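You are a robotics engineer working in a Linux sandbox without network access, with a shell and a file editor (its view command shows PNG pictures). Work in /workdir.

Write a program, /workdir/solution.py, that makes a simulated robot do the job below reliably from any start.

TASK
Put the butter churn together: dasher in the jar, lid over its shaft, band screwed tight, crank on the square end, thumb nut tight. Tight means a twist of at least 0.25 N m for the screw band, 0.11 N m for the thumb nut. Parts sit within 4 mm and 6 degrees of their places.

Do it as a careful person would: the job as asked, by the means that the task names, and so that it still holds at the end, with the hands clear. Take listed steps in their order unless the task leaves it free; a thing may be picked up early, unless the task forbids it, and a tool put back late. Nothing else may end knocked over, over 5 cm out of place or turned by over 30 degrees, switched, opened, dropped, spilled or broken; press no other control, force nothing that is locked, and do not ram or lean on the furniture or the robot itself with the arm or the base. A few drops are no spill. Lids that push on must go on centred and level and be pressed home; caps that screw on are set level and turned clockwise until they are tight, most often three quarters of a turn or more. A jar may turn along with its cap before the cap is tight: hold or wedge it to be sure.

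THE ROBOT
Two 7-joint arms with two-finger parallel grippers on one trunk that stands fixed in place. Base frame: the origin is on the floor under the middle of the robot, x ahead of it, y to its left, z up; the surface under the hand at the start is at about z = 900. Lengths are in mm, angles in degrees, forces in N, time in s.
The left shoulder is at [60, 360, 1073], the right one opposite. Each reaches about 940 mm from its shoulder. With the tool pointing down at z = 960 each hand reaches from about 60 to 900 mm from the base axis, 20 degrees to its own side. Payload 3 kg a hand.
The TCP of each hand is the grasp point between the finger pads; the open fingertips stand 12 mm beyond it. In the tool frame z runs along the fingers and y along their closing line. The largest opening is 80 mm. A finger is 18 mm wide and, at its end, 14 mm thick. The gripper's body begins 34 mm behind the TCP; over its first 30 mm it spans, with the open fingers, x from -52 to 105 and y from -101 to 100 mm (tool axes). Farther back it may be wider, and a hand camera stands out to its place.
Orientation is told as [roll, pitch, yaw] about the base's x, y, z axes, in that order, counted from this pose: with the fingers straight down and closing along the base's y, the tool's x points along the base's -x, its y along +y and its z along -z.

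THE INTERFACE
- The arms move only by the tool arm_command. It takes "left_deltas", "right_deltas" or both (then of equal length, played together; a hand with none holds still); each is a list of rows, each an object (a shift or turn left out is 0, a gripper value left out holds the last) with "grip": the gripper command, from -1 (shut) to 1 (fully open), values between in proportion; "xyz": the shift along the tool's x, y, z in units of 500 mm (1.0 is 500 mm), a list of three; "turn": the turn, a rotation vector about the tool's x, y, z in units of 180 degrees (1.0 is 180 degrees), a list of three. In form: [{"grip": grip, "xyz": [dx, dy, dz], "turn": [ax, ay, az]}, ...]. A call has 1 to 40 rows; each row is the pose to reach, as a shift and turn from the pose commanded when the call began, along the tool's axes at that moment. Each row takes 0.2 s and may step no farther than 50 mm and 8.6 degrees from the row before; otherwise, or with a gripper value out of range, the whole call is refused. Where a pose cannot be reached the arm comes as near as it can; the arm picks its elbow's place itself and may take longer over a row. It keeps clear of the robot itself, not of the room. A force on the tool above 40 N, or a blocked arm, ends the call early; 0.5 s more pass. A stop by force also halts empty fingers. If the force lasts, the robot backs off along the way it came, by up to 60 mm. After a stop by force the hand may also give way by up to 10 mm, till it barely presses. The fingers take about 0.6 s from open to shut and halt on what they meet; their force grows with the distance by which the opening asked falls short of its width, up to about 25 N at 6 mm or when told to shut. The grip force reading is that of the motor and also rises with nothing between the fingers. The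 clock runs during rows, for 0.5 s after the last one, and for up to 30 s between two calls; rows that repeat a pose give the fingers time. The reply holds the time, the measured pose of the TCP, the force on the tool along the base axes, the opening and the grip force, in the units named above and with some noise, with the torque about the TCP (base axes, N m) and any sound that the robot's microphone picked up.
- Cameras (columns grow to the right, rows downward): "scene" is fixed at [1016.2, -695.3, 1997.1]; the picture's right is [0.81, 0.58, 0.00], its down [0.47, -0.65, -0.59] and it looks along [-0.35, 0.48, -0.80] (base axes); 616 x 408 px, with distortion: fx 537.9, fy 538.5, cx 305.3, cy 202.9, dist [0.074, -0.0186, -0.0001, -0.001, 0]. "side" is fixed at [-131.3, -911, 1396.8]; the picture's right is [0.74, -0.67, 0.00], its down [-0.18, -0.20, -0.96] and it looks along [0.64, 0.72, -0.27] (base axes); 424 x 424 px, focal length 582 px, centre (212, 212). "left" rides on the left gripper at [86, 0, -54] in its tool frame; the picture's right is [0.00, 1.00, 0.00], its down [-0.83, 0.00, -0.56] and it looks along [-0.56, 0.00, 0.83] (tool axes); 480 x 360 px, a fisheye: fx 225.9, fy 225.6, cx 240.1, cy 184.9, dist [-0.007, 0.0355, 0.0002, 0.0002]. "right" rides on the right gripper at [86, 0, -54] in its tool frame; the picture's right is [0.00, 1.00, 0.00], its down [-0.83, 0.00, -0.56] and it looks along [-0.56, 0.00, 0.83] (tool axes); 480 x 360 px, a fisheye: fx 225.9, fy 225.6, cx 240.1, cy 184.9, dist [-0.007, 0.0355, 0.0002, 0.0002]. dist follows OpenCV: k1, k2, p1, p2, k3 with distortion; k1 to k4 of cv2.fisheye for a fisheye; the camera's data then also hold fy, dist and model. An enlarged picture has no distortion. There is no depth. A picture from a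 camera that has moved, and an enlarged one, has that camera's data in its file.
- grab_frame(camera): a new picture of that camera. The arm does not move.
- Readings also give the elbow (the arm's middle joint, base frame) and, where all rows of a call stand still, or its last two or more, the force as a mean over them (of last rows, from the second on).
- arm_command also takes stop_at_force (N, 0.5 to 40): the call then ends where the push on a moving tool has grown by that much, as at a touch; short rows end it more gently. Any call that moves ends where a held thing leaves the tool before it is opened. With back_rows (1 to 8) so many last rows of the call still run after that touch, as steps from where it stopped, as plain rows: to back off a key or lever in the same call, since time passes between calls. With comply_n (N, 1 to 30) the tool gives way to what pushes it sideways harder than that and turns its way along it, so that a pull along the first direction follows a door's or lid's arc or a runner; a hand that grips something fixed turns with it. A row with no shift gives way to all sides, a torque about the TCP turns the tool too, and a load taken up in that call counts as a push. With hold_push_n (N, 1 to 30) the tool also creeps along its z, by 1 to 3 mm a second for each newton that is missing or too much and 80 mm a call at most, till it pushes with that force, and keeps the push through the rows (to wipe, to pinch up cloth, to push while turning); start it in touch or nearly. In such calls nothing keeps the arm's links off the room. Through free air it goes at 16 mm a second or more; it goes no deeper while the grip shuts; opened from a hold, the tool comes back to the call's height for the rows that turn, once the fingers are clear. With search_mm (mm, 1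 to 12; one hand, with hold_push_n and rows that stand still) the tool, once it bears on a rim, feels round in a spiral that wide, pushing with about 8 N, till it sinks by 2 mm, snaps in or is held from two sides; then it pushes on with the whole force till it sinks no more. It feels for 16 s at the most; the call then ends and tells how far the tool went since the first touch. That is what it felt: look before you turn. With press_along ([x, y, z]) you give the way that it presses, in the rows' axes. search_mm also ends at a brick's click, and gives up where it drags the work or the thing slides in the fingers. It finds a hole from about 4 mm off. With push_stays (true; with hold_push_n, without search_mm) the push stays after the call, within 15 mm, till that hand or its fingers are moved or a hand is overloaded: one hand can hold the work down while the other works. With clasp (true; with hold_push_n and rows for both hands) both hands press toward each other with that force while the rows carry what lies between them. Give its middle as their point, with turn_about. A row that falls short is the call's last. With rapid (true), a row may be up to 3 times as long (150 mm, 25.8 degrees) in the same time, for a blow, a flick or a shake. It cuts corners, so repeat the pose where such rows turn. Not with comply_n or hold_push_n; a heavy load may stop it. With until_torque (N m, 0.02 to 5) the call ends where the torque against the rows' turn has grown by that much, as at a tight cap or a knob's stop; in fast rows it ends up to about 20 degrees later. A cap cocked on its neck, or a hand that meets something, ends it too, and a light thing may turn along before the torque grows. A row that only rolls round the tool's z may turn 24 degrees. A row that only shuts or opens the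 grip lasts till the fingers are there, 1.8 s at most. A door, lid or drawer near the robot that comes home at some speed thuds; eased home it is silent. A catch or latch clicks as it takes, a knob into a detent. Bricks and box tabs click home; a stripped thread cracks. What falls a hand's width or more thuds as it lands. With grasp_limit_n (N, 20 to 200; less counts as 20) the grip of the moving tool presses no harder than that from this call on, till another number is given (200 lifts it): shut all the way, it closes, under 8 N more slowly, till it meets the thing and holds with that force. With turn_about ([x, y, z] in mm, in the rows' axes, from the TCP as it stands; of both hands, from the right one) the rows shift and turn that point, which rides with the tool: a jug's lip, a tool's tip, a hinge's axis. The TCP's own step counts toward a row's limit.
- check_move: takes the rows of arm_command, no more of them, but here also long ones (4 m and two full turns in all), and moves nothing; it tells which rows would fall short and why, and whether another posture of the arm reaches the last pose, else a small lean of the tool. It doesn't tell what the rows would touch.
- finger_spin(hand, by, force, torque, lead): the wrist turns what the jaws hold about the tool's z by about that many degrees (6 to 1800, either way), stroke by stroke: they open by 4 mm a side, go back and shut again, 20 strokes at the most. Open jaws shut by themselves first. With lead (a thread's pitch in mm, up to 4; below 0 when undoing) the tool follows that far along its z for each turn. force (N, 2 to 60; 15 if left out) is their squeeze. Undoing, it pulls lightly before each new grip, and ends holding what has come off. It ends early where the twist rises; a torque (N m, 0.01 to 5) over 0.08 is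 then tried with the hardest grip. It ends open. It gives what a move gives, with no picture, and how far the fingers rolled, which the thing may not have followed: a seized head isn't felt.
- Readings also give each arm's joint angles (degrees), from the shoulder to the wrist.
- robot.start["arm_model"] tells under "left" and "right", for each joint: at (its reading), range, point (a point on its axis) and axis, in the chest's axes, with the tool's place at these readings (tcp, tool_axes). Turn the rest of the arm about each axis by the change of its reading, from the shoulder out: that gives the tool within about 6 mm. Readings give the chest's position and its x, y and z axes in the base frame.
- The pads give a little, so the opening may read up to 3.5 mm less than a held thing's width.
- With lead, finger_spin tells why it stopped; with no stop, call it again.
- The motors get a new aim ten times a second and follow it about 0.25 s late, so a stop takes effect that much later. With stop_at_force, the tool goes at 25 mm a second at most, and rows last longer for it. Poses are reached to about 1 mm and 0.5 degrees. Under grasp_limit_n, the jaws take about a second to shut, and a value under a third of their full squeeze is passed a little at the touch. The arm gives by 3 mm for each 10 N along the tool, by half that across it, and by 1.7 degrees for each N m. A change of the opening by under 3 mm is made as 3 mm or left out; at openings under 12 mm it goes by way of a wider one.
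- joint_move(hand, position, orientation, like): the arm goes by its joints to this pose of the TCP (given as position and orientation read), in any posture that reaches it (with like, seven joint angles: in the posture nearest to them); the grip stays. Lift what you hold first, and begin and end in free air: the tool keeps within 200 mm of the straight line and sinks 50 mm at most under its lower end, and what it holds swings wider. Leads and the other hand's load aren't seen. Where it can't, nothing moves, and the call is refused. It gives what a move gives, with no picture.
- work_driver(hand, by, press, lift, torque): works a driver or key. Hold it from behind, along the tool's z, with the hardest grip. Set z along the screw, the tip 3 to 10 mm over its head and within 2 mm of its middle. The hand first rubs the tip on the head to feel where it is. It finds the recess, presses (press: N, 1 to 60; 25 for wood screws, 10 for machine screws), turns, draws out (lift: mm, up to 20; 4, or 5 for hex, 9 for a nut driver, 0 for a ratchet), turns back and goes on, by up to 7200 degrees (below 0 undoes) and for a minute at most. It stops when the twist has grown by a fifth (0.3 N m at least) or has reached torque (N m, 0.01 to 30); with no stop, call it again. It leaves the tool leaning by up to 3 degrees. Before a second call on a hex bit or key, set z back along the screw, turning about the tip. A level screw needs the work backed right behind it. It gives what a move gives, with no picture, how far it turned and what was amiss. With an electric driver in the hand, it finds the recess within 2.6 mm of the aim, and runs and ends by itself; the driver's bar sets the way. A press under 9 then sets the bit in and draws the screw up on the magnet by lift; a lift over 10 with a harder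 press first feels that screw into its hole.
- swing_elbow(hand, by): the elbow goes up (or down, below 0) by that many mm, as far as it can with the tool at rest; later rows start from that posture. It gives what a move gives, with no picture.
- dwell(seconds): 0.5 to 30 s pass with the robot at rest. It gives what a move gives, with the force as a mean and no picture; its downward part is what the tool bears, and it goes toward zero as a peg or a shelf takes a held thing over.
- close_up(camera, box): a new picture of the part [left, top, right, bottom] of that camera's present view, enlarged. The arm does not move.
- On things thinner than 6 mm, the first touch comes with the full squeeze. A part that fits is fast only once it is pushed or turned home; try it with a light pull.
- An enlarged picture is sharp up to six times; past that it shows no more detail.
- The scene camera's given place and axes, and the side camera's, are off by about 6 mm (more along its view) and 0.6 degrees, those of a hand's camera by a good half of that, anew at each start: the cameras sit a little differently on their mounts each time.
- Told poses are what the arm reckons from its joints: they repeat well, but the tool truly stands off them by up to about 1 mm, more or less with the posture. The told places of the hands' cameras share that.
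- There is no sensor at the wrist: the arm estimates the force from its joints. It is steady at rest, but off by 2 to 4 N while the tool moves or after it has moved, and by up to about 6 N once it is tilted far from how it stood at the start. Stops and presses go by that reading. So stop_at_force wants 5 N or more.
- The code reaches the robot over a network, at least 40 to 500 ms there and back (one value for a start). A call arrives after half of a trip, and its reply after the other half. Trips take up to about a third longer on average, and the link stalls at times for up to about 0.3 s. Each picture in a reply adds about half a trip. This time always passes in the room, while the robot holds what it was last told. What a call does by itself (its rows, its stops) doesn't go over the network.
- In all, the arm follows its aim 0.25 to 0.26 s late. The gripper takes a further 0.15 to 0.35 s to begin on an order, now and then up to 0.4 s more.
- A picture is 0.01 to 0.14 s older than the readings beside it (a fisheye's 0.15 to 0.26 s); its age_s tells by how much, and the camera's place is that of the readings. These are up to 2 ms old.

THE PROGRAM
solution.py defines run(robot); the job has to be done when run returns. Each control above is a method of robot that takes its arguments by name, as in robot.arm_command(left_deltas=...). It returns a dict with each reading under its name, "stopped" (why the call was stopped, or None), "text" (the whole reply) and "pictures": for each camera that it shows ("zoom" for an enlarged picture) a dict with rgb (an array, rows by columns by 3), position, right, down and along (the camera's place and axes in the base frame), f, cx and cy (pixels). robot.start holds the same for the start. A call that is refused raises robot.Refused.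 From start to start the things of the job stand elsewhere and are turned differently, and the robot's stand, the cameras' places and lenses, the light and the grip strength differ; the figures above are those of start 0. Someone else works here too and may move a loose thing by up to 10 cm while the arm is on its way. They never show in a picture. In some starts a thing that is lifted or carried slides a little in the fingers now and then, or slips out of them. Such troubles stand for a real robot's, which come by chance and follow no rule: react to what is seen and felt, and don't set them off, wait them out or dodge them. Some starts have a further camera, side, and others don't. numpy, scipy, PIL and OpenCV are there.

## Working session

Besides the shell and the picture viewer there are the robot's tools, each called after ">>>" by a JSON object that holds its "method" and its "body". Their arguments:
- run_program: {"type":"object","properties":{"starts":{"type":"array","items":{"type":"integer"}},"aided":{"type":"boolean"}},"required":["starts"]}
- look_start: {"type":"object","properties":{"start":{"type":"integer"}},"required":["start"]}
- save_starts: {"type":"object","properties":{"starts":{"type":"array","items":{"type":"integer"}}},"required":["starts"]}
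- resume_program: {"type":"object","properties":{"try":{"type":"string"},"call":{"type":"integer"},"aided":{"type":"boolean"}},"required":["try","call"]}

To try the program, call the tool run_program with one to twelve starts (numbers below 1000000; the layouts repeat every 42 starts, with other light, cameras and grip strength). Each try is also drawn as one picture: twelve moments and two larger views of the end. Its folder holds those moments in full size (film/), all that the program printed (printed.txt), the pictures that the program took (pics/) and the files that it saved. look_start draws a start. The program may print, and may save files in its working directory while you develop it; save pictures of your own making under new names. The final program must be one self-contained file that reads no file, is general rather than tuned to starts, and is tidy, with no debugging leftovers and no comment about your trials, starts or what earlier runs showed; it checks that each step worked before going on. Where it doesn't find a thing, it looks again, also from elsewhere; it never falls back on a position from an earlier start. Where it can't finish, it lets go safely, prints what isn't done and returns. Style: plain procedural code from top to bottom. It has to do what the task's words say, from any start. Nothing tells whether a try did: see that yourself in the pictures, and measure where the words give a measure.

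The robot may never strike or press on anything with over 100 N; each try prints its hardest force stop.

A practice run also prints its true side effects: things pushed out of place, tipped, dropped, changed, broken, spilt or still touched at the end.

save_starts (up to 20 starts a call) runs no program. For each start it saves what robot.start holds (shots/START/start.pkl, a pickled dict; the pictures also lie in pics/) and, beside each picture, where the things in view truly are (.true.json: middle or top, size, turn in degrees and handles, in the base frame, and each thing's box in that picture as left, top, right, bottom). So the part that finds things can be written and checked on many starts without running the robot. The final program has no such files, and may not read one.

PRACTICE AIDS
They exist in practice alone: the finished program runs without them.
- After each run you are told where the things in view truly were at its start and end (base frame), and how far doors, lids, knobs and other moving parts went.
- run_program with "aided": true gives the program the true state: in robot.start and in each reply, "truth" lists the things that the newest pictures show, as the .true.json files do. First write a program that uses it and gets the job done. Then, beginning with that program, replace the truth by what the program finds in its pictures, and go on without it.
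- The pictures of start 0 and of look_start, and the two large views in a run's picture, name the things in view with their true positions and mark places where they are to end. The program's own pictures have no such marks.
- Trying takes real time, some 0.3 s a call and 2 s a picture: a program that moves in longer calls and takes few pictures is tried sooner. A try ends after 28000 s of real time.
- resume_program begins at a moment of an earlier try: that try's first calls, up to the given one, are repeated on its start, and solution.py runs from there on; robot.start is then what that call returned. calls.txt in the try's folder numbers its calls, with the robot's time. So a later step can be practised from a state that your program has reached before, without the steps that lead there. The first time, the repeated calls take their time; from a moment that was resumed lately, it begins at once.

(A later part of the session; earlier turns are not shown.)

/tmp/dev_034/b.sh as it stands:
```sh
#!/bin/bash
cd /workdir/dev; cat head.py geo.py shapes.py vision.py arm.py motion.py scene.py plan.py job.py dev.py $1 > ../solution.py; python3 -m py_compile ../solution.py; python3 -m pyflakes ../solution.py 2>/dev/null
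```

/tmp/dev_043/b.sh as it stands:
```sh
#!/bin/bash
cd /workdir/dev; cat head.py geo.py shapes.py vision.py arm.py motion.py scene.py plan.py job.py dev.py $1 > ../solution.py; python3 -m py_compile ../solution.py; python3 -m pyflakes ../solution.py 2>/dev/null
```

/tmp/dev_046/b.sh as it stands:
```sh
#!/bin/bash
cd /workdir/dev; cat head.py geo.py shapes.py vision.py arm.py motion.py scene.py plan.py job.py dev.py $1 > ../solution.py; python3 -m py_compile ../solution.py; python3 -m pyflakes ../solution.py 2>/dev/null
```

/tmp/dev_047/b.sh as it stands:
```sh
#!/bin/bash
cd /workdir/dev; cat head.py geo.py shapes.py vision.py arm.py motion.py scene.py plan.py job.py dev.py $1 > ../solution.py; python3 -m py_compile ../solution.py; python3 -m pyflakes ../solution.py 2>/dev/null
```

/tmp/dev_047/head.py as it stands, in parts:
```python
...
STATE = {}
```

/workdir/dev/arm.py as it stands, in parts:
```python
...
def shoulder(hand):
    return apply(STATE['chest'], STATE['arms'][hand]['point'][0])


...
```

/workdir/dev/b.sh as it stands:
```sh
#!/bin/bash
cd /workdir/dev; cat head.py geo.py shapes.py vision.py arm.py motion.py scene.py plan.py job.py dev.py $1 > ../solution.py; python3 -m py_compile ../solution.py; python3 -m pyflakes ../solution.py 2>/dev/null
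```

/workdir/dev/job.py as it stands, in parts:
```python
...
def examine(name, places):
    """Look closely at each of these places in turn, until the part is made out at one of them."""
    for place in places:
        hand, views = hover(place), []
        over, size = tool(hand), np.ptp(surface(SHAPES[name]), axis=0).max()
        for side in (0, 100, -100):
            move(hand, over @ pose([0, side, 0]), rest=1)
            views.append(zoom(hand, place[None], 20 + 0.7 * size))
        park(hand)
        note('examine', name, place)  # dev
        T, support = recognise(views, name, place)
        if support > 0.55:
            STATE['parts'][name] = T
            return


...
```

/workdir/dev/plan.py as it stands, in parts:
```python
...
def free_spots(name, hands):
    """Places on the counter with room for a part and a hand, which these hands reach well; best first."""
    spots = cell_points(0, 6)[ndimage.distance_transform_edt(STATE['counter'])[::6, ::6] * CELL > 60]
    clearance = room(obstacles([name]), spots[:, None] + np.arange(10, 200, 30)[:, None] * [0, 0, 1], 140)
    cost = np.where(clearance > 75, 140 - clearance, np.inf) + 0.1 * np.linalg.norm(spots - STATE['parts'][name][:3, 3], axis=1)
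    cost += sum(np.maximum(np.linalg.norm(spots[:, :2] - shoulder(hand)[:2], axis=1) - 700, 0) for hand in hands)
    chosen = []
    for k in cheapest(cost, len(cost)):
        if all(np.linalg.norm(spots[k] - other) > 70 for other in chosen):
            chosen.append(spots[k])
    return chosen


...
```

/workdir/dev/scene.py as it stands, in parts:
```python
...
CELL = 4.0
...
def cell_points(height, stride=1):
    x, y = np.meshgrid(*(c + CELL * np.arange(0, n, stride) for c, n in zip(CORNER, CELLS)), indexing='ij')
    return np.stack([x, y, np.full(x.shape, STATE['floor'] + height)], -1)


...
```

```bash
cd /workdir/dev; rm -rf /tmp/dev_050; cp -r /workdir/dev /tmp/dev_050
python3 - <<'E'
import re
s=open('job.py').read()
old='''    """Look closely at each of these places in turn, until the part is made out at one of them."""
    for place in places:
'''
new='''    """Look closely at each of these places in turn, until the part is made out clearly; else keep the best likeness."""
    best = 0.48
    for place in places:
'''
assert old in s; s=s.replace(old,new)
old='''        if support > 0.55:
            STATE['parts'][name] = T
            return
'''
new='''        if support > best:
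            STATE['parts'][name], best = T, support
        if support > 0.55:
            return
'''
assert old in s; s=s.replace(old,new)
open('job.py','w').write(s)
s=open('plan.py').read()
old='''    spots = cell_points(0, 6)[ndimage.distance_transform_edt(STATE['counter'])[::6, ::6] * CELL > 60]
'''
new='''    inland = ndimage.distance_transform_edt(STATE['counter'])[::6, ::6] * CELL
    spots, inland = cell_points(0, 6)[inland > 60], inland[inland > 60]
'''
assert old in s; s=s.replace(old,new)
old='''    cost += sum(np.maximum(np.linalg.norm(spots[:, :2] - shoulder(hand)[:2], axis=1) - 700, 0) for hand in hands)
'''
new=old+'''    cost += 0.3 * np.maximum(130 - inland, 0)
'''
assert old in s; s=s.replace(old,new)
open('plan.py','w').write(s)
E
grep -h "rests" /workdir/runs/04[4-9]*/log.txt /workdir/runs/050*/log.txt | cut -c1-330 | head -70
```

```text
88 c53 v24 rests nut (753.8 -108.8 900.7 y0.0 t0.0) 0.55 (757.3 -102.4 911.6 y56.3 t90.0) 0.50 (754.3 -108.4 915.4 y180.0 t180.0) 0.47 {'name': 'thumb nut', 'centre': [754.0, -110.0, 910.0], 'size': [21.0, 21.0, 14.0], 'yaw': 66.0, 'tilt': 59, 'foot_top_z': [894.0, 925.0]}
143 c77 v30 rests crank (549.9 -365.7 901.0 y-3.0 t0.0) 0.32 (552.6 -356.9 910.1 y-12.3 t90.0) 0.64 (549.7 -370.8 909.8 y-6.8 t90.0) 0.46 {'name': 'crank', 'centre': [574.0, -383.0, 909.0], 'size': [74.0, 19.0, 42.0], 'yaw': -10.0, 'tilt': 90, 'foot_top_z': [898.0, 920.0]}
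192 c101 v36 rests crank (559.1 -416.6 900.0 y32.2 t0.0) 0.75 (555.4 -412.6 910.7 y41.4 t90.0) 0.31 (564.9 -426.0 911.0 y30.8 t90.0) 0.36 {'name': 'crank', 'centre': [581.0, -402.0, 921.0], 'size': [74.0, 19.0, 42.0], 'yaw': 31.0, 'tilt': 0, 'foot_top_z': [900.0, 942.0]}
254 c126 v42 rests band (602.9 -223.4 900.9 y-0.0 t0.0) 0.30 (586.6 -215.5 935.7 y131.2 t90.0) 0.62 (601.3 -226.2 917.7 y-180.0 t180.0) 0.32 {'name': 'screw band', 'centre': [580.0, -210.0, 934.0], 'size': [69.0, 69.0, 16.0], 'yaw': -140.0, 'tilt': 90, 'foot_top_z': [887.0, 982.0]}
311 c151 v48 rests band (576.1 -197.6 901.4 y-0.0 t0.0) 0.42 (579.5 -208.6 935.4 y67.8 t90.0) 0.29 (575.8 -197.6 916.6 y180.0 t180.0) 0.79 {'name': 'screw band', 'centre': [575.0, -198.0, 908.0], 'size': [69.0, 69.0, 16.0], 'yaw': -83.0, 'tilt': 180, 'foot_top_z': [900.0, 916.0]}
378 c177 v54 rests band (616.2 -202.0 901.2 y-0.0 t0.0) 0.26 (581.7 -213.3 933.7 y35.0 t90.0) 0.80 (607.5 -191.8 917.4 y180.0 t180.0) 0.25 {'name': 'screw band', 'centre': [588.0, -209.0, 935.0], 'size': [69.0, 69.0, 16.0], 'yaw': 125.0, 'tilt': 90, 'foot_top_z': [894.0, 975.0]}
432 c201 v60 rests band (583.6 -89.0 899.8 y0.0 t0.0) 0.88 (570.6 -68.4 934.5 y-16.7 t90.0) 0.25 (583.5 -88.9 914.9 y-180.0 t180.0) 0.63 {'name': 'screw band', 'centre': [583.0, -90.0, 908.0], 'size': [69.0, 69.0, 16.0], 'yaw': 116.0, 'tilt': 0, 'foot_top_z': [900.0, 916.0]}
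491 c227 v66 rests lid (576.9 306.3 901.4 y0.0 t0.0) 0.26 (580.8 315.8 928.4 y50.5 t127.0) 0.71 (584.7 313.9 932.9 y180.0 t180.0) 0.30 {'name': 'churn lid', 'centre': [573.0, 307.0, 918.0], 'size': [62.0, 62.0, 32.0], 'yaw': 131.0, 'tilt': 128, 'foot_top_z': [878.0, 957.0]}
541 c251 v72 rests lid (589.6 322.4 901.5 y-0.0 t0.0) 0.28 (582.2 320.8 929.4 y-176.8 t127.0) 0.48 (586.2 321.0 933.5 y-180.0 t180.0) 1.00 {'name': 'churn lid', 'centre': [585.0, 321.0, 916.0], 'size': [62.0, 62.0, 32.0], 'yaw': 126.0, 'tilt': 180, 'foot_top_z': [900.0, 932.0]}
598 c275 v78 rests lid (613.0 325.8 901.0 y-0.0 t0.0) 0.28 (605.8 314.3 928.8 y-124.8 t127.0) 0.82 (608.4 321.5 933.3 y-180.0 t180.0) 0.49 {'name': 'churn lid', 'centre': [612.0, 326.0, 918.0], 'size': [62.0, 62.0, 32.0], 'yaw': 115.0, 'tilt': 128, 'foot_top_z': [874.0, 962.0]}
655 c300 v84 rests lid (662.7 272.8 900.9 y-0.0 t0.0) 0.97 (658.6 276.8 929.0 y160.9 t127.0) 0.18 (659.2 277.2 932.8 y-180.0 t180.0) 0.13 {'name': 'churn lid', 'centre': [662.0, 273.0, 916.0], 'size': [62.0, 62.0, 32.0], 'yaw': 146.0, 'tilt': 0, 'foot_top_z': [900.0, 932.0]}
719 c329 v92 rests dasher (575.9 198.6 901.2 y-67.3 t0.0) 0.32 (604.9 140.8 928.9 y-146.6 t97.0) 0.85 {'name': 'wooden dasher', 'centre': [561.0, 229.0, 915.0], 'size': [51.0, 51.0, 198.0], 'yaw': 33.0, 'tilt': 97, 'foot_top_z': [867.0, 964.0]}
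780 c357 v100 rests dasher (583.1 200.5 900.7 y-18.7 t0.0) 0.93 (523.3 264.3 928.6 y4.3 t97.0) 0.32 {'name': 'wooden dasher', 'centre': [582.0, 201.0, 999.0], 'size': [51.0, 51.0, 198.0], 'yaw': 162.0, 'tilt': 0, 'foot_top_z': [900.0, 1097.0]}
106 c54 v24 rests nut (775.1 -227.0 901.4 y0.0 t0.0) 0.45 (777.8 -236.1 910.8 y-75.0 t90.0) 0.75 (776.6 -226.5 914.7 y-180.0 t180.0) 0.47 {'name': 'thumb nut', 'centre': [776.0, -230.0, 910.0], 'size': [21.0, 21.0, 14.0], 'yaw': -165.0, 'tilt': 90, 'foot_top_z': [896.0, 923.0]}
161 c79 v30 rests nut (769.6 -227.8 898.5 y0.0 t0.0) 0.81 (776.7 -225.6 910.8 y-165.1 t90.0) 0.42 (769.6 -227.8 914.9 y-180.0 t180.0) 0.88 {'name': 'thumb nut', 'centre': [770.0, -228.0, 907.0], 'size': [21.0, 21.0, 14.0], 'yaw': 172.0, 'tilt': 180, 'foot_top_z': [900.0, 914.0]}
291 c142 v52 rests nut (769.3 -227.5 899.4 y0.0 t0.0) 0.71 (761.2 -229.0 911.4 y18.7 t90.0) 0.47 (769.8 -227.6 915.1 y-180.0 t180.0) 0.73 {'name': 'thumb nut', 'centre': [770.0, -228.0, 907.0], 'size': [21.0, 21.0, 14.0], 'yaw': 174.0, 'tilt': 180, 'foot_top_z': [900.0, 914.0]}
353 c166 v58 rests crank (674.5 -412.6 901.2 y-129.1 t0.0) 0.34 (678.0 -415.2 909.7 y-138.5 t90.0) 0.60 (663.3 -424.0 910.4 y-141.3 t90.0) 0.35 {'name': 'crank', 'centre': [643.0, -419.0, 909.0], 'size': [74.0, 19.0, 42.0], 'yaw': -137.0, 'tilt': 90, 'foot_top_z': [898.0, 920.0]}
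409 c190 v64 rests crank (655.6 -427.9 899.6 y-139.9 t0.0) 0.93 (662.2 -434.4 910.7 y-135.8 t90.0) 0.35 (654.2 -422.9 910.5 y-157.4 t90.0) 0.30 {'name': 'crank', 'centre': [634.0, -446.0, 921.0], 'size': [74.0, 19.0, 42.0], 'yaw': -140.0, 'tilt': 0, 'foot_top_z': [900.0, 942.0]}
480 c216 v70 rests band (643.1 -233.9 900.8 y0.0 t0.0) 0.23 (635.8 -247.6 934.2 y-115.1 t90.0) 0.66 (643.2 -233.8 917.3 y180.0 t180.0) 0.25 {'name': 'screw band', 'centre': [632.0, -256.0, 934.0], 'size': [69.0, 69.0, 16.0], 'yaw': 156.0, 'tilt': 88, 'foot_top_z': [888.0, 981.0]}
533 c240 v76 rests band (628.8 -257.4 900.7 y-0.0 t0.0) 0.44 (615.4 -239.4 935.7 y-7.4 t90.0) 0.28 (628.6 -257.1 916.0 y180.0 t180.0) 0.79 {'name': 'screw band', 'centre': [628.0, -258.0, 908.0], 'size': [69.0, 69.0, 16.0], 'yaw': 83.0, 'tilt': 180, 'foot_top_z': [900.0, 916.0]}
658 c299 v98 rests band (702.2 -234.9 902.9 y-0.0 t0.0) 0.47 (690.4 -217.0 935.1 y-10.9 t90.0) 0.29 (702.1 -234.9 918.2 y-180.0 t180.0) 0.75 {'name': 'screw band', 'centre': [702.0, -235.0, 908.0], 'size': [69.0, 69.0, 16.0], 'yaw': 41.0, 'tilt': 180, 'foot_top_z': [900.0, 916.0]}
724 c324 v104 rests band (649.7 -264.4 900.5 y0.0 t0.0) 0.25 (631.2 -287.9 935.9 y61.2 t90.0) 0.68 (648.9 -263.9 917.9 y-180.0 t180.0) 0.25 {'name': 'screw band', 'centre': [636.0, -281.0, 935.0], 'size': [69.0, 69.0, 16.0], 'yaw': -30.0, 'tilt': 90, 'foot_top_z': [889.0, 980.0]}
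830 c367 v115 rests dasher (629.2 -130.4 900.7 y158.0 t0.0) 0.31 (689.7 -150.6 927.3 y-102.0 t97.0) 0.71 {'name': 'wooden dasher', 'centre': [599.0, -120.0, 913.0], 'size': [51.0, 51.0, 198.0], 'yaw': 81.0, 'tilt': 101, 'foot_top_z': [859.0, 967.0]}
896 c394 v123 rests dasher (631.3 -135.3 900.5 y-18.7 t0.0) 0.94 (580.1 -236.2 927.9 y-167.9 t97.0) 0.32 {'name': 'wooden dasher', 'centre': [631.0, -136.0, 999.0], 'size': [51.0, 51.0, 198.0], 'yaw': -19.0, 'tilt': 0, 'foot_top_z': [900.0, 1098.0]}
116 c83 v40 rests dasher (667.3 -158.0 901.0 y133.7 t0.0) 0.30 (641.7 -65.8 928.0 y10.4 t97.0) 0.43 {'name': 'wooden dasher', 'centre': [190.0, -166.0, 20.0], 'size': [51.0, 51.0, 198.0], 'yaw': -61.0, 'tilt': 90, 'foot_top_z': [-16.0, 56.0]}
136 c91 v43 rests dasher (614.1 -141.0 900.6 y137.7 t0.0) 0.26 (598.7 -319.8 927.8 y168.8 t97.0) 0.29 {'name': 'wooden dasher', 'centre': [190.0, -166.0, 20.0], 'size': [51.0, 51.0, 198.0], 'yaw': -61.0, 'tilt': 90, 'foot_top_z': [-16.0, 56.0]}
155 c99 v46 rests dasher (684.5 -157.1 900.7 y60.8 t0.0) 0.32 (673.3 -239.8 928.9 y70.1 t97.0) 0.19 {'name': 'wooden dasher', 'centre': [190.0, -166.0, 20.0], 'size': [51.0, 51.0, 198.0], 'yaw': -61.0, 'tilt': 90, 'foot_top_z': [-16.0, 56.0]}
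174 c107 v49 rests dasher (694.4 -185.0 901.1 y58.7 t0.0) 0.22 (688.4 -260.2 928.5 y73.2 t97.0) 0.20 {'name': 'wooden dasher', 'centre': [190.0, -166.0, 20.0], 'size': [51.0, 51.0, 198.0], 'yaw': -61.0, 'tilt': 90, 'foot_top_z': [-16.0, 56.0]}
250 c155 v70 rests dasher (620.1 -139.3 901.0 y60.8 t0.0) 0.29 (642.0 -65.6 927.0 y10.4 t97.0) 0.41 {'name': 'wooden dasher', 'centre': [190.0, -166.0, 20.0], 'size': [51.0, 51.0, 198.0], 'yaw': -61.0, 'tilt': 90, 'foot_top_z': [-16.0, 56.0]}
269 c163 v73 rests dasher (669.8 -148.0 900.3 y-80.5 t0.0) 0.27 (663.2 -235.5 928.8 y70.1 t97.0) 0.20 {'name': 'wooden dasher', 'centre': [190.0, -166.0, 20.0], 'size': [51.0, 51.0, 198.0], 'yaw': -61.0, 'tilt': 90, 'foot_top_z': [-16.0, 56.0]}
288 c171 v76 rests dasher (694.5 -185.3 900.9 y61.8 t0.0) 0.24 (689.3 -262.4 929.1 y73.2 t97.0) 0.20 {'name': 'wooden dasher', 'centre': [190.0, -166.0, 20.0], 'size': [51.0, 51.0, 198.0], 'yaw': -61.0, 'tilt': 90, 'foot_top_z': [-16.0, 56.0]}
306 c179 v79 rests dasher (553.2 -134.4 900.6 y-96.7 t0.0) 0.25 (524.0 -74.2 928.0 y2.3 t97.0) 0.33 {'name': 'wooden dasher', 'centre': [190.0, -166.0, 20.0], 'size': [51.0, 51.0, 198.0], 'yaw': -61.0, 'tilt': 90, 'foot_top_z': [-16.0, 56.0]}
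375 c227 v100 rests dasher (622.1 -138.5 900.5 y-40.0 t0.0) 0.26 (641.8 -65.8 927.1 y10.4 t97.0) 0.41 {'name': 'wooden dasher', 'centre': [190.0, -166.0, 20.0], 'size': [51.0, 51.0, 198.0], 'yaw': -61.0, 'tilt': 90, 'foot_top_z': [-16.0, 56.0]}
392 c235 v103 rests dasher (660.6 -167.8 901.1 y165.1 t0.0) 0.24 (664.0 -232.4 927.9 y69.1 t97.0) 0.19 {'name': 'wooden dasher', 'centre': [190.0, -166.0, 20.0], 'size': [51.0, 51.0, 198.0], 'yaw': -61.0, 'tilt': 90, 'foot_top_z': [-16.0, 56.0]}
410 c243 v106 rests dasher (672.6 -162.5 900.7 y-20.8 t0.0) 0.28 (688.6 -260.2 928.2 y74.2 t97.0) 0.22 {'name': 'wooden dasher', 'centre': [190.0, -166.0, 20.0], 'size': [51.0, 51.0, 198.0], 'yaw': -61.0, 'tilt': 90, 'foot_top_z': [-16.0, 56.0]}
428 c251 v109 rests dasher (597.4 -155.4 900.5 y88.1 t0.0) 0.19 (521.4 -65.6 927.9 y3.3 t97.0) 0.29 {'name': 'wooden dasher', 'centre': [190.0, -166.0, 20.0], 'size': [51.0, 51.0, 198.0], 'yaw': -61.0, 'tilt': 90, 'foot_top_z': [-16.0, 56.0]}
499 c299 v130 rests dasher (666.0 -148.0 901.7 y149.9 t0.0) 0.36 (644.8 -64.9 928.0 y8.3 t97.0) 0.38 {'name': 'wooden dasher', 'centre': [190.0, -166.0, 20.0], 'size': [51.0, 51.0, 198.0], 'yaw': -61.0, 'tilt': 90, 'foot_top_z': [-16.0, 56.0]}
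517 c307 v133 rests dasher (691.0 -184.6 901.0 y57.7 t0.0) 0.19 (672.8 -240.0 927.7 y69.1 t97.0) 0.20 {'name': 'wooden dasher', 'centre': [190.0, -166.0, 20.0], 'size': [51.0, 51.0, 198.0], 'yaw': -61.0, 'tilt': 90, 'foot_top_z': [-16.0, 56.0]}
535 c315 v136 rests dasher (611.9 -130.8 900.7 y129.6 t0.0) 0.29 (596.9 -318.6 928.0 y165.8 t97.0) 0.27 {'name': 'wooden dasher', 'centre': [190.0, -166.0, 20.0], 'size': [51.0, 51.0, 198.0], 'yaw': -61.0, 'tilt': 90, 'foot_top_z': [-16.0, 56.0]}
555 c323 v139 rests dasher (688.4 -159.1 901.2 y-141.3 t0.0) 0.29 (687.6 -257.0 928.9 y73.2 t97.0) 0.18 {'name': 'wooden dasher', 'centre': [190.0, -166.0, 20.0], 'size': [51.0, 51.0, 198.0], 'yaw': -61.0, 'tilt': 90, 'foot_top_z': [-16.0, 56.0]}
624 c371 v160 rests dasher (664.6 -149.1 901.1 y-27.8 t0.0) 0.34 (645.0 -66.0 928.7 y8.3 t97.0) 0.38 {'name': 'wooden dasher', 'centre': [190.0, -166.0, 20.0], 'size': [51.0, 51.0, 198.0], 'yaw': -61.0, 'tilt': 90, 'foot_top_z': [-16.0, 56.0]}
643 c379 v163 rests dasher (685.1 -156.3 900.9 y150.9 t0.0) 0.30 (674.5 -237.7 928.1 y69.1 t97.0) 0.20 {'name': 'wooden dasher', 'centre': [190.0, -166.0, 20.0], 'size': [51.0, 51.0, 198.0], 'yaw': -61.0, 'tilt': 90, 'foot_top_z': [-16.0, 56.0]}
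661 c387 v166 rests dasher (643.9 -160.1 900.9 y-96.7 t0.0) 0.28 (610.6 -314.9 928.3 y-163.8 t97.0) 0.27 {'name': 'wooden dasher', 'centre': [190.0, -166.0, 20.0], 'size': [51.0, 51.0, 198.0], 'yaw': -61.0, 'tilt': 90, 'foot_top_z': [-16.0, 56.0]}
679 c395 v169 rests dasher (693.6 -184.7 901.1 y148.9 t0.0) 0.23 (691.9 -255.7 928.0 y73.2 t97.0) 0.21 {'name': 'wooden dasher', 'centre': [190.0, -166.0, 20.0], 'size': [51.0, 51.0, 198.0], 'yaw': -61.0, 'tilt': 90, 'foot_top_z': [-16.0, 56.0]}
748 c443 v190 rests dasher (695.1 -189.4 900.7 y-31.9 t0.0) 0.17 (641.6 -65.0 928.0 y10.4 t97.0) 0.41 {'name': 'wooden dasher', 'centre': [190.0, -166.0, 20.0], 'size': [51.0, 51.0, 198.0], 'yaw': -61.0, 'tilt': 90, 'foot_top_z': [-16.0, 56.0]}
766 c451 v193 rests dasher (685.2 -154.7 900.9 y-31.9 t0.0) 0.28 (674.5 -236.9 927.8 y69.1 t97.0) 0.20 {'name': 'wooden dasher', 'centre': [190.0, -166.0, 20.0], 'size': [51.0, 51.0, 198.0], 'yaw': -61.0, 'tilt': 90, 'foot_top_z': [-16.0, 56.0]}
783 c459 v196 rests dasher (644.4 -160.3 900.3 y-97.7 t0.0) 0.28 (610.3 -316.3 928.6 y-163.8 t97.0) 0.27 {'name': 'wooden dasher', 'centre': [190.0, -166.0, 20.0], 'size': [51.0, 51.0, 198.0], 'yaw': -61.0, 'tilt': 90, 'foot_top_z': [-16.0, 56.0]}
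801 c467 v199 rests dasher (672.9 -162.4 901.7 y71.9 t0.0) 0.27 (689.6 -256.7 929.0 y73.2 t97.0) 0.20 {'name': 'wooden dasher', 'centre': [190.0, -166.0, 20.0], 'size': [51.0, 51.0, 198.0], 'yaw': -61.0, 'tilt': 90, 'foot_top_z': [-16.0, 56.0]}
873 c515 v220 rests dasher (655.3 -145.7 901.4 y120.5 t0.0) 0.30 (641.6 -65.7 928.1 y10.4 t97.0) 0.42 {'name': 'wooden dasher', 'centre': [190.0, -166.0, 20.0], 'size': [51.0, 51.0, 198.0], 'yaw': -61.0, 'tilt': 90, 'foot_top_z': [-16.0, 56.0]}
891 c523 v223 rests dasher (684.5 -156.5 900.9 y-29.9 t0.0) 0.31 (673.9 -238.8 928.1 y69.1 t97.0) 0.19 {'name': 'wooden dasher', 'centre': [190.0, -166.0, 20.0], 'size': [51.0, 51.0, 198.0], 'yaw': -61.0, 'tilt': 90, 'foot_top_z': [-16.0, 56.0]}
910 c531 v226 rests dasher (646.5 -161.9 900.7 y174.2 t0.0) 0.26 (609.7 -315.9 928.4 y-163.8 t97.0) 0.28 {'name': 'wooden dasher', 'centre': [190.0, -166.0, 20.0], 'size': [51.0, 51.0, 198.0], 'yaw': -61.0, 'tilt': 90, 'foot_top_z': [-16.0, 56.0]}
929 c539 v229 rests dasher (667.0 -161.8 900.8 y-15.7 t0.0) 0.28 (690.5 -259.5 928.9 y73.2 t97.0) 0.22 {'name': 'wooden dasher', 'centre': [190.0, -166.0, 20.0], 'size': [51.0, 51.0, 198.0], 'yaw': -61.0, 'tilt': 90, 'foot_top_z': [-16.0, 56.0]}
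205 c106 v51 rests lid (730.1 198.1 899.8 y-0.0 t0.0) 0.96 (724.1 203.7 929.4 y157.7 t127.0) 0.11 (725.8 197.9 932.7 y180.0 t180.0) 0.28 {'name': 'churn lid', 'centre': [729.0, 198.0, 916.0], 'size': [62.0, 62.0, 32.0], 'yaw': 56.0, 'tilt': 0, 'foot_top_z': [900.0, 932.0]}
521 c294 v101 rests nut (705.8 -318.1 900.3 y0.0 t0.0) 0.73 (711.8 -317.5 907.7 y-168.7 t59.0) 0.42 (696.4 -318.9 910.8 y-176.5 t90.0) 0.40 (706.0 -318.2 915.8 y-180.0 t180.0) 0.53 {'name': 'thumb nut', 'centre': [706.0, -318.0, 907.0], 'size': [21.0, 21.0, 14.0], 'yaw': -161.0, 'tilt': 0, 'foot_top_z': [900.0, 914.0]}
223 c135 v61 rests band (842.6 -144.7 900.4 y0.0 t0.0) 0.90 (819.9 -155.1 935.5 y-159.6 t90.0) 0.23 (843.9 -144.2 915.3 y-180.0 t180.0) 0.62 {'name': 'screw band', 'centre': [842.0, -146.0, 908.0], 'size': [69.0, 69.0, 16.0], 'yaw': -31.0, 'tilt': 0, 'foot_top_z': [900.0, 916.0]}
193 c112 v52 rests lid (669.5 -138.7 900.8 y-0.0 t0.0) 0.97 (667.0 -143.7 929.2 y-154.0 t127.0) 0.33 (667.7 -143.8 933.0 y-180.0 t180.0) 0.31 {'name': 'churn lid', 'centre': [668.0, -140.0, 916.0], 'size': [62.0, 62.0, 32.0], 'yaw': 54.0, 'tilt': 0, 'foot_top_z': [900.0, 932.0]}
524 c280 v107 rests crank (570.1 -52.4 900.4 y43.0 t0.0) 0.94 (613.3 -21.3 911.5 y-130.4 t90.0) 0.34 (576.2 -59.0 911.2 y38.9 t90.0) 0.36 {'name': 'crank', 'centre': [589.0, -35.0, 921.0], 'size': [74.0, 19.0, 42.0], 'yaw': 43.0, 'tilt': 0, 'foot_top_z': [900.0, 942.0]}
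657 c353 v138 rests nut (733.1 -84.0 899.4 y0.0 t0.0) 0.86 (738.0 -80.9 906.7 y-146.3 t59.0) 0.52 (739.7 -80.1 910.6 y-150.0 t90.0) 0.53 (733.2 -83.9 915.9 y-180.0 t180.0) 0.65 {'name': 'thumb nut', 'centre': [732.0, -85.0, 907.0], 'size': [21.0, 21.0, 14.0], 'yaw': -12.0, 'tilt': 0, 'foot_top_z': [900.0, 914.0]}
493 c276 v101 rests crank (977.9 -294.1 900.8 y88.6 t0.0) 0.20 (954.3 -273.7 910.9 y87.0 t90.0) 0.20 (988.0 -291.3 910.9 y79.1 t90.0) 0.18 {'name': 'crank', 'centre': [788.0, -281.0, 921.0], 'size': [74.0, 19.0, 42.0], 'yaw': -90.0, 'tilt': 0, 'foot_top_z': [900.0, 942.0]}
508 c284 v104 rests crank (976.6 -326.2 901.0 y88.6 t0.0) 0.29 (986.4 -270.8 910.6 y-87.4 t90.0) 0.18 (917.5 -304.4 910.8 y-14.8 t90.0) 0.16 {'name': 'crank', 'centre': [788.0, -281.0, 921.0], 'size': [74.0, 19.0, 42.0], 'yaw': -90.0, 'tilt': 0, 'foot_top_z': [900.0, 942.0]}
523 c292 v107 rests crank (902.9 -312.9 900.9 y131.5 t0.0) 0.17 (911.7 -320.0 910.9 y146.4 t90.0) 0.15 (888.7 -247.2 910.8 y-95.6 t90.0) 0.21 {'name': 'crank', 'centre': [788.0, -281.0, 921.0], 'size': [74.0, 19.0, 42.0], 'yaw': -90.0, 'tilt': 0, 'foot_top_z': [900.0, 942.0]}
539 c300 v110 rests crank (893.0 -222.9 900.8 y88.6 t0.0) 0.16 (885.8 -226.2 910.8 y89.7 t90.0) 0.18 (873.8 -226.8 911.0 y-127.9 t90.0) 0.06 {'name': 'crank', 'centre': [788.0, -281.0, 921.0], 'size': [74.0, 19.0, 42.0], 'yaw': -90.0, 'tilt': 0, 'foot_top_z': [900.0, 942.0]}
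620 c348 v131 rests crank (893.9 -218.2 901.1 y91.3 t0.0) 0.17 (881.1 -206.6 911.2 y167.9 t90.0) 0.18 (896.0 -208.2 910.6 y89.9 t90.0) 0.16 {'name': 'crank', 'centre': [788.0, -281.0, 921.0], 'size': [74.0, 19.0, 42.0], 'yaw': -90.0, 'tilt': 0, 'foot_top_z': [900.0, 942.0]}
635 c356 v134 rests crank (889.4 -225.2 900.8 y83.2 t0.0) 0.14 (883.3 -208.7 910.9 y170.5 t90.0) 0.18 (905.8 -216.3 911.1 y89.9 t90.0) 0.18 {'name': 'crank', 'centre': [788.0, -281.0, 921.0], 'size': [74.0, 19.0, 42.0], 'yaw': -90.0, 'tilt': 0, 'foot_top_z': [900.0, 942.0]}
650 c364 v137 rests crank (894.1 -212.0 901.0 y91.3 t0.0) 0.16 (950.5 -259.2 910.7 y162.5 t90.0) 0.13 (885.5 -198.7 911.0 y-90.3 t90.0) 0.19 {'name': 'crank', 'centre': [788.0, -281.0, 921.0], 'size': [74.0, 19.0, 42.0], 'yaw': -90.0, 'tilt': 0, 'foot_top_z': [900.0, 942.0]}
664 c372 v140 rests crank (911.7 -314.6 901.0 y136.9 t0.0) 0.15 (912.0 -319.4 911.0 y146.4 t90.0) 0.15 (916.2 -303.6 910.9 y135.5 t90.0) 0.13 {'name': 'crank', 'centre': [788.0, -281.0, 921.0], 'size': [74.0, 19.0, 42.0], 'yaw': -90.0, 'tilt': 0, 'foot_top_z': [900.0, 942.0]}
743 c420 v161 rests crank (905.3 -185.1 900.8 y-88.9 t0.0) 0.15 (886.6 -235.4 910.7 y90.0 t90.0) 0.15 (888.2 -184.1 910.9 y-95.4 t90.0) 0.22 {'name': 'crank', 'centre': [788.0, -281.0, 921.0], 'size': [74.0, 19.0, 42.0], 'yaw': -90.0, 'tilt': 0, 'foot_top_z': [900.0, 942.0]}
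757 c428 v164 rests crank (894.3 -216.6 901.0 y91.3 t0.0) 0.16 (881.6 -203.1 910.8 y167.9 t90.0) 0.18 (888.7 -198.5 911.0 y-98.3 t90.0) 0.19 {'name': 'crank', 'centre': [788.0, -281.0, 921.0], 'size': [74.0, 19.0, 42.0], 'yaw': -90.0, 'tilt': 0, 'foot_top_z': [900.0, 942.0]}
771 c436 v167 rests crank (982.2 -271.7 901.1 y99.3 t0.0) 0.16 (953.9 -271.7 910.9 y87.0 t90.0) 0.22 (956.7 -181.9 910.9 y-92.7 t90.0) 0.25 {'name': 'crank', 'centre': [788.0, -281.0, 921.0], 'size': [74.0, 19.0, 42.0], 'yaw': -90.0, 'tilt': 0, 'foot_top_z': [900.0, 942.0]}
785 c444 v170 rests crank (903.5 -261.6 900.9 y-37.9 t0.0) 0.13 (903.2 -302.2 911.1 y114.2 t90.0) 0.14 (904.2 -239.7 911.0 y-122.5 t90.0) 0.16 {'name': 'crank', 'centre': [788.0, -281.0, 921.0], 'size': [74.0, 19.0, 42.0], 'yaw': -90.0, 'tilt': 0, 'foot_top_z': [900.0, 942.0]}
```

```bash
cd /workdir/dev; ./b.sh; wc -l ../solution.py
```

```text
1681 ../solution.py
```

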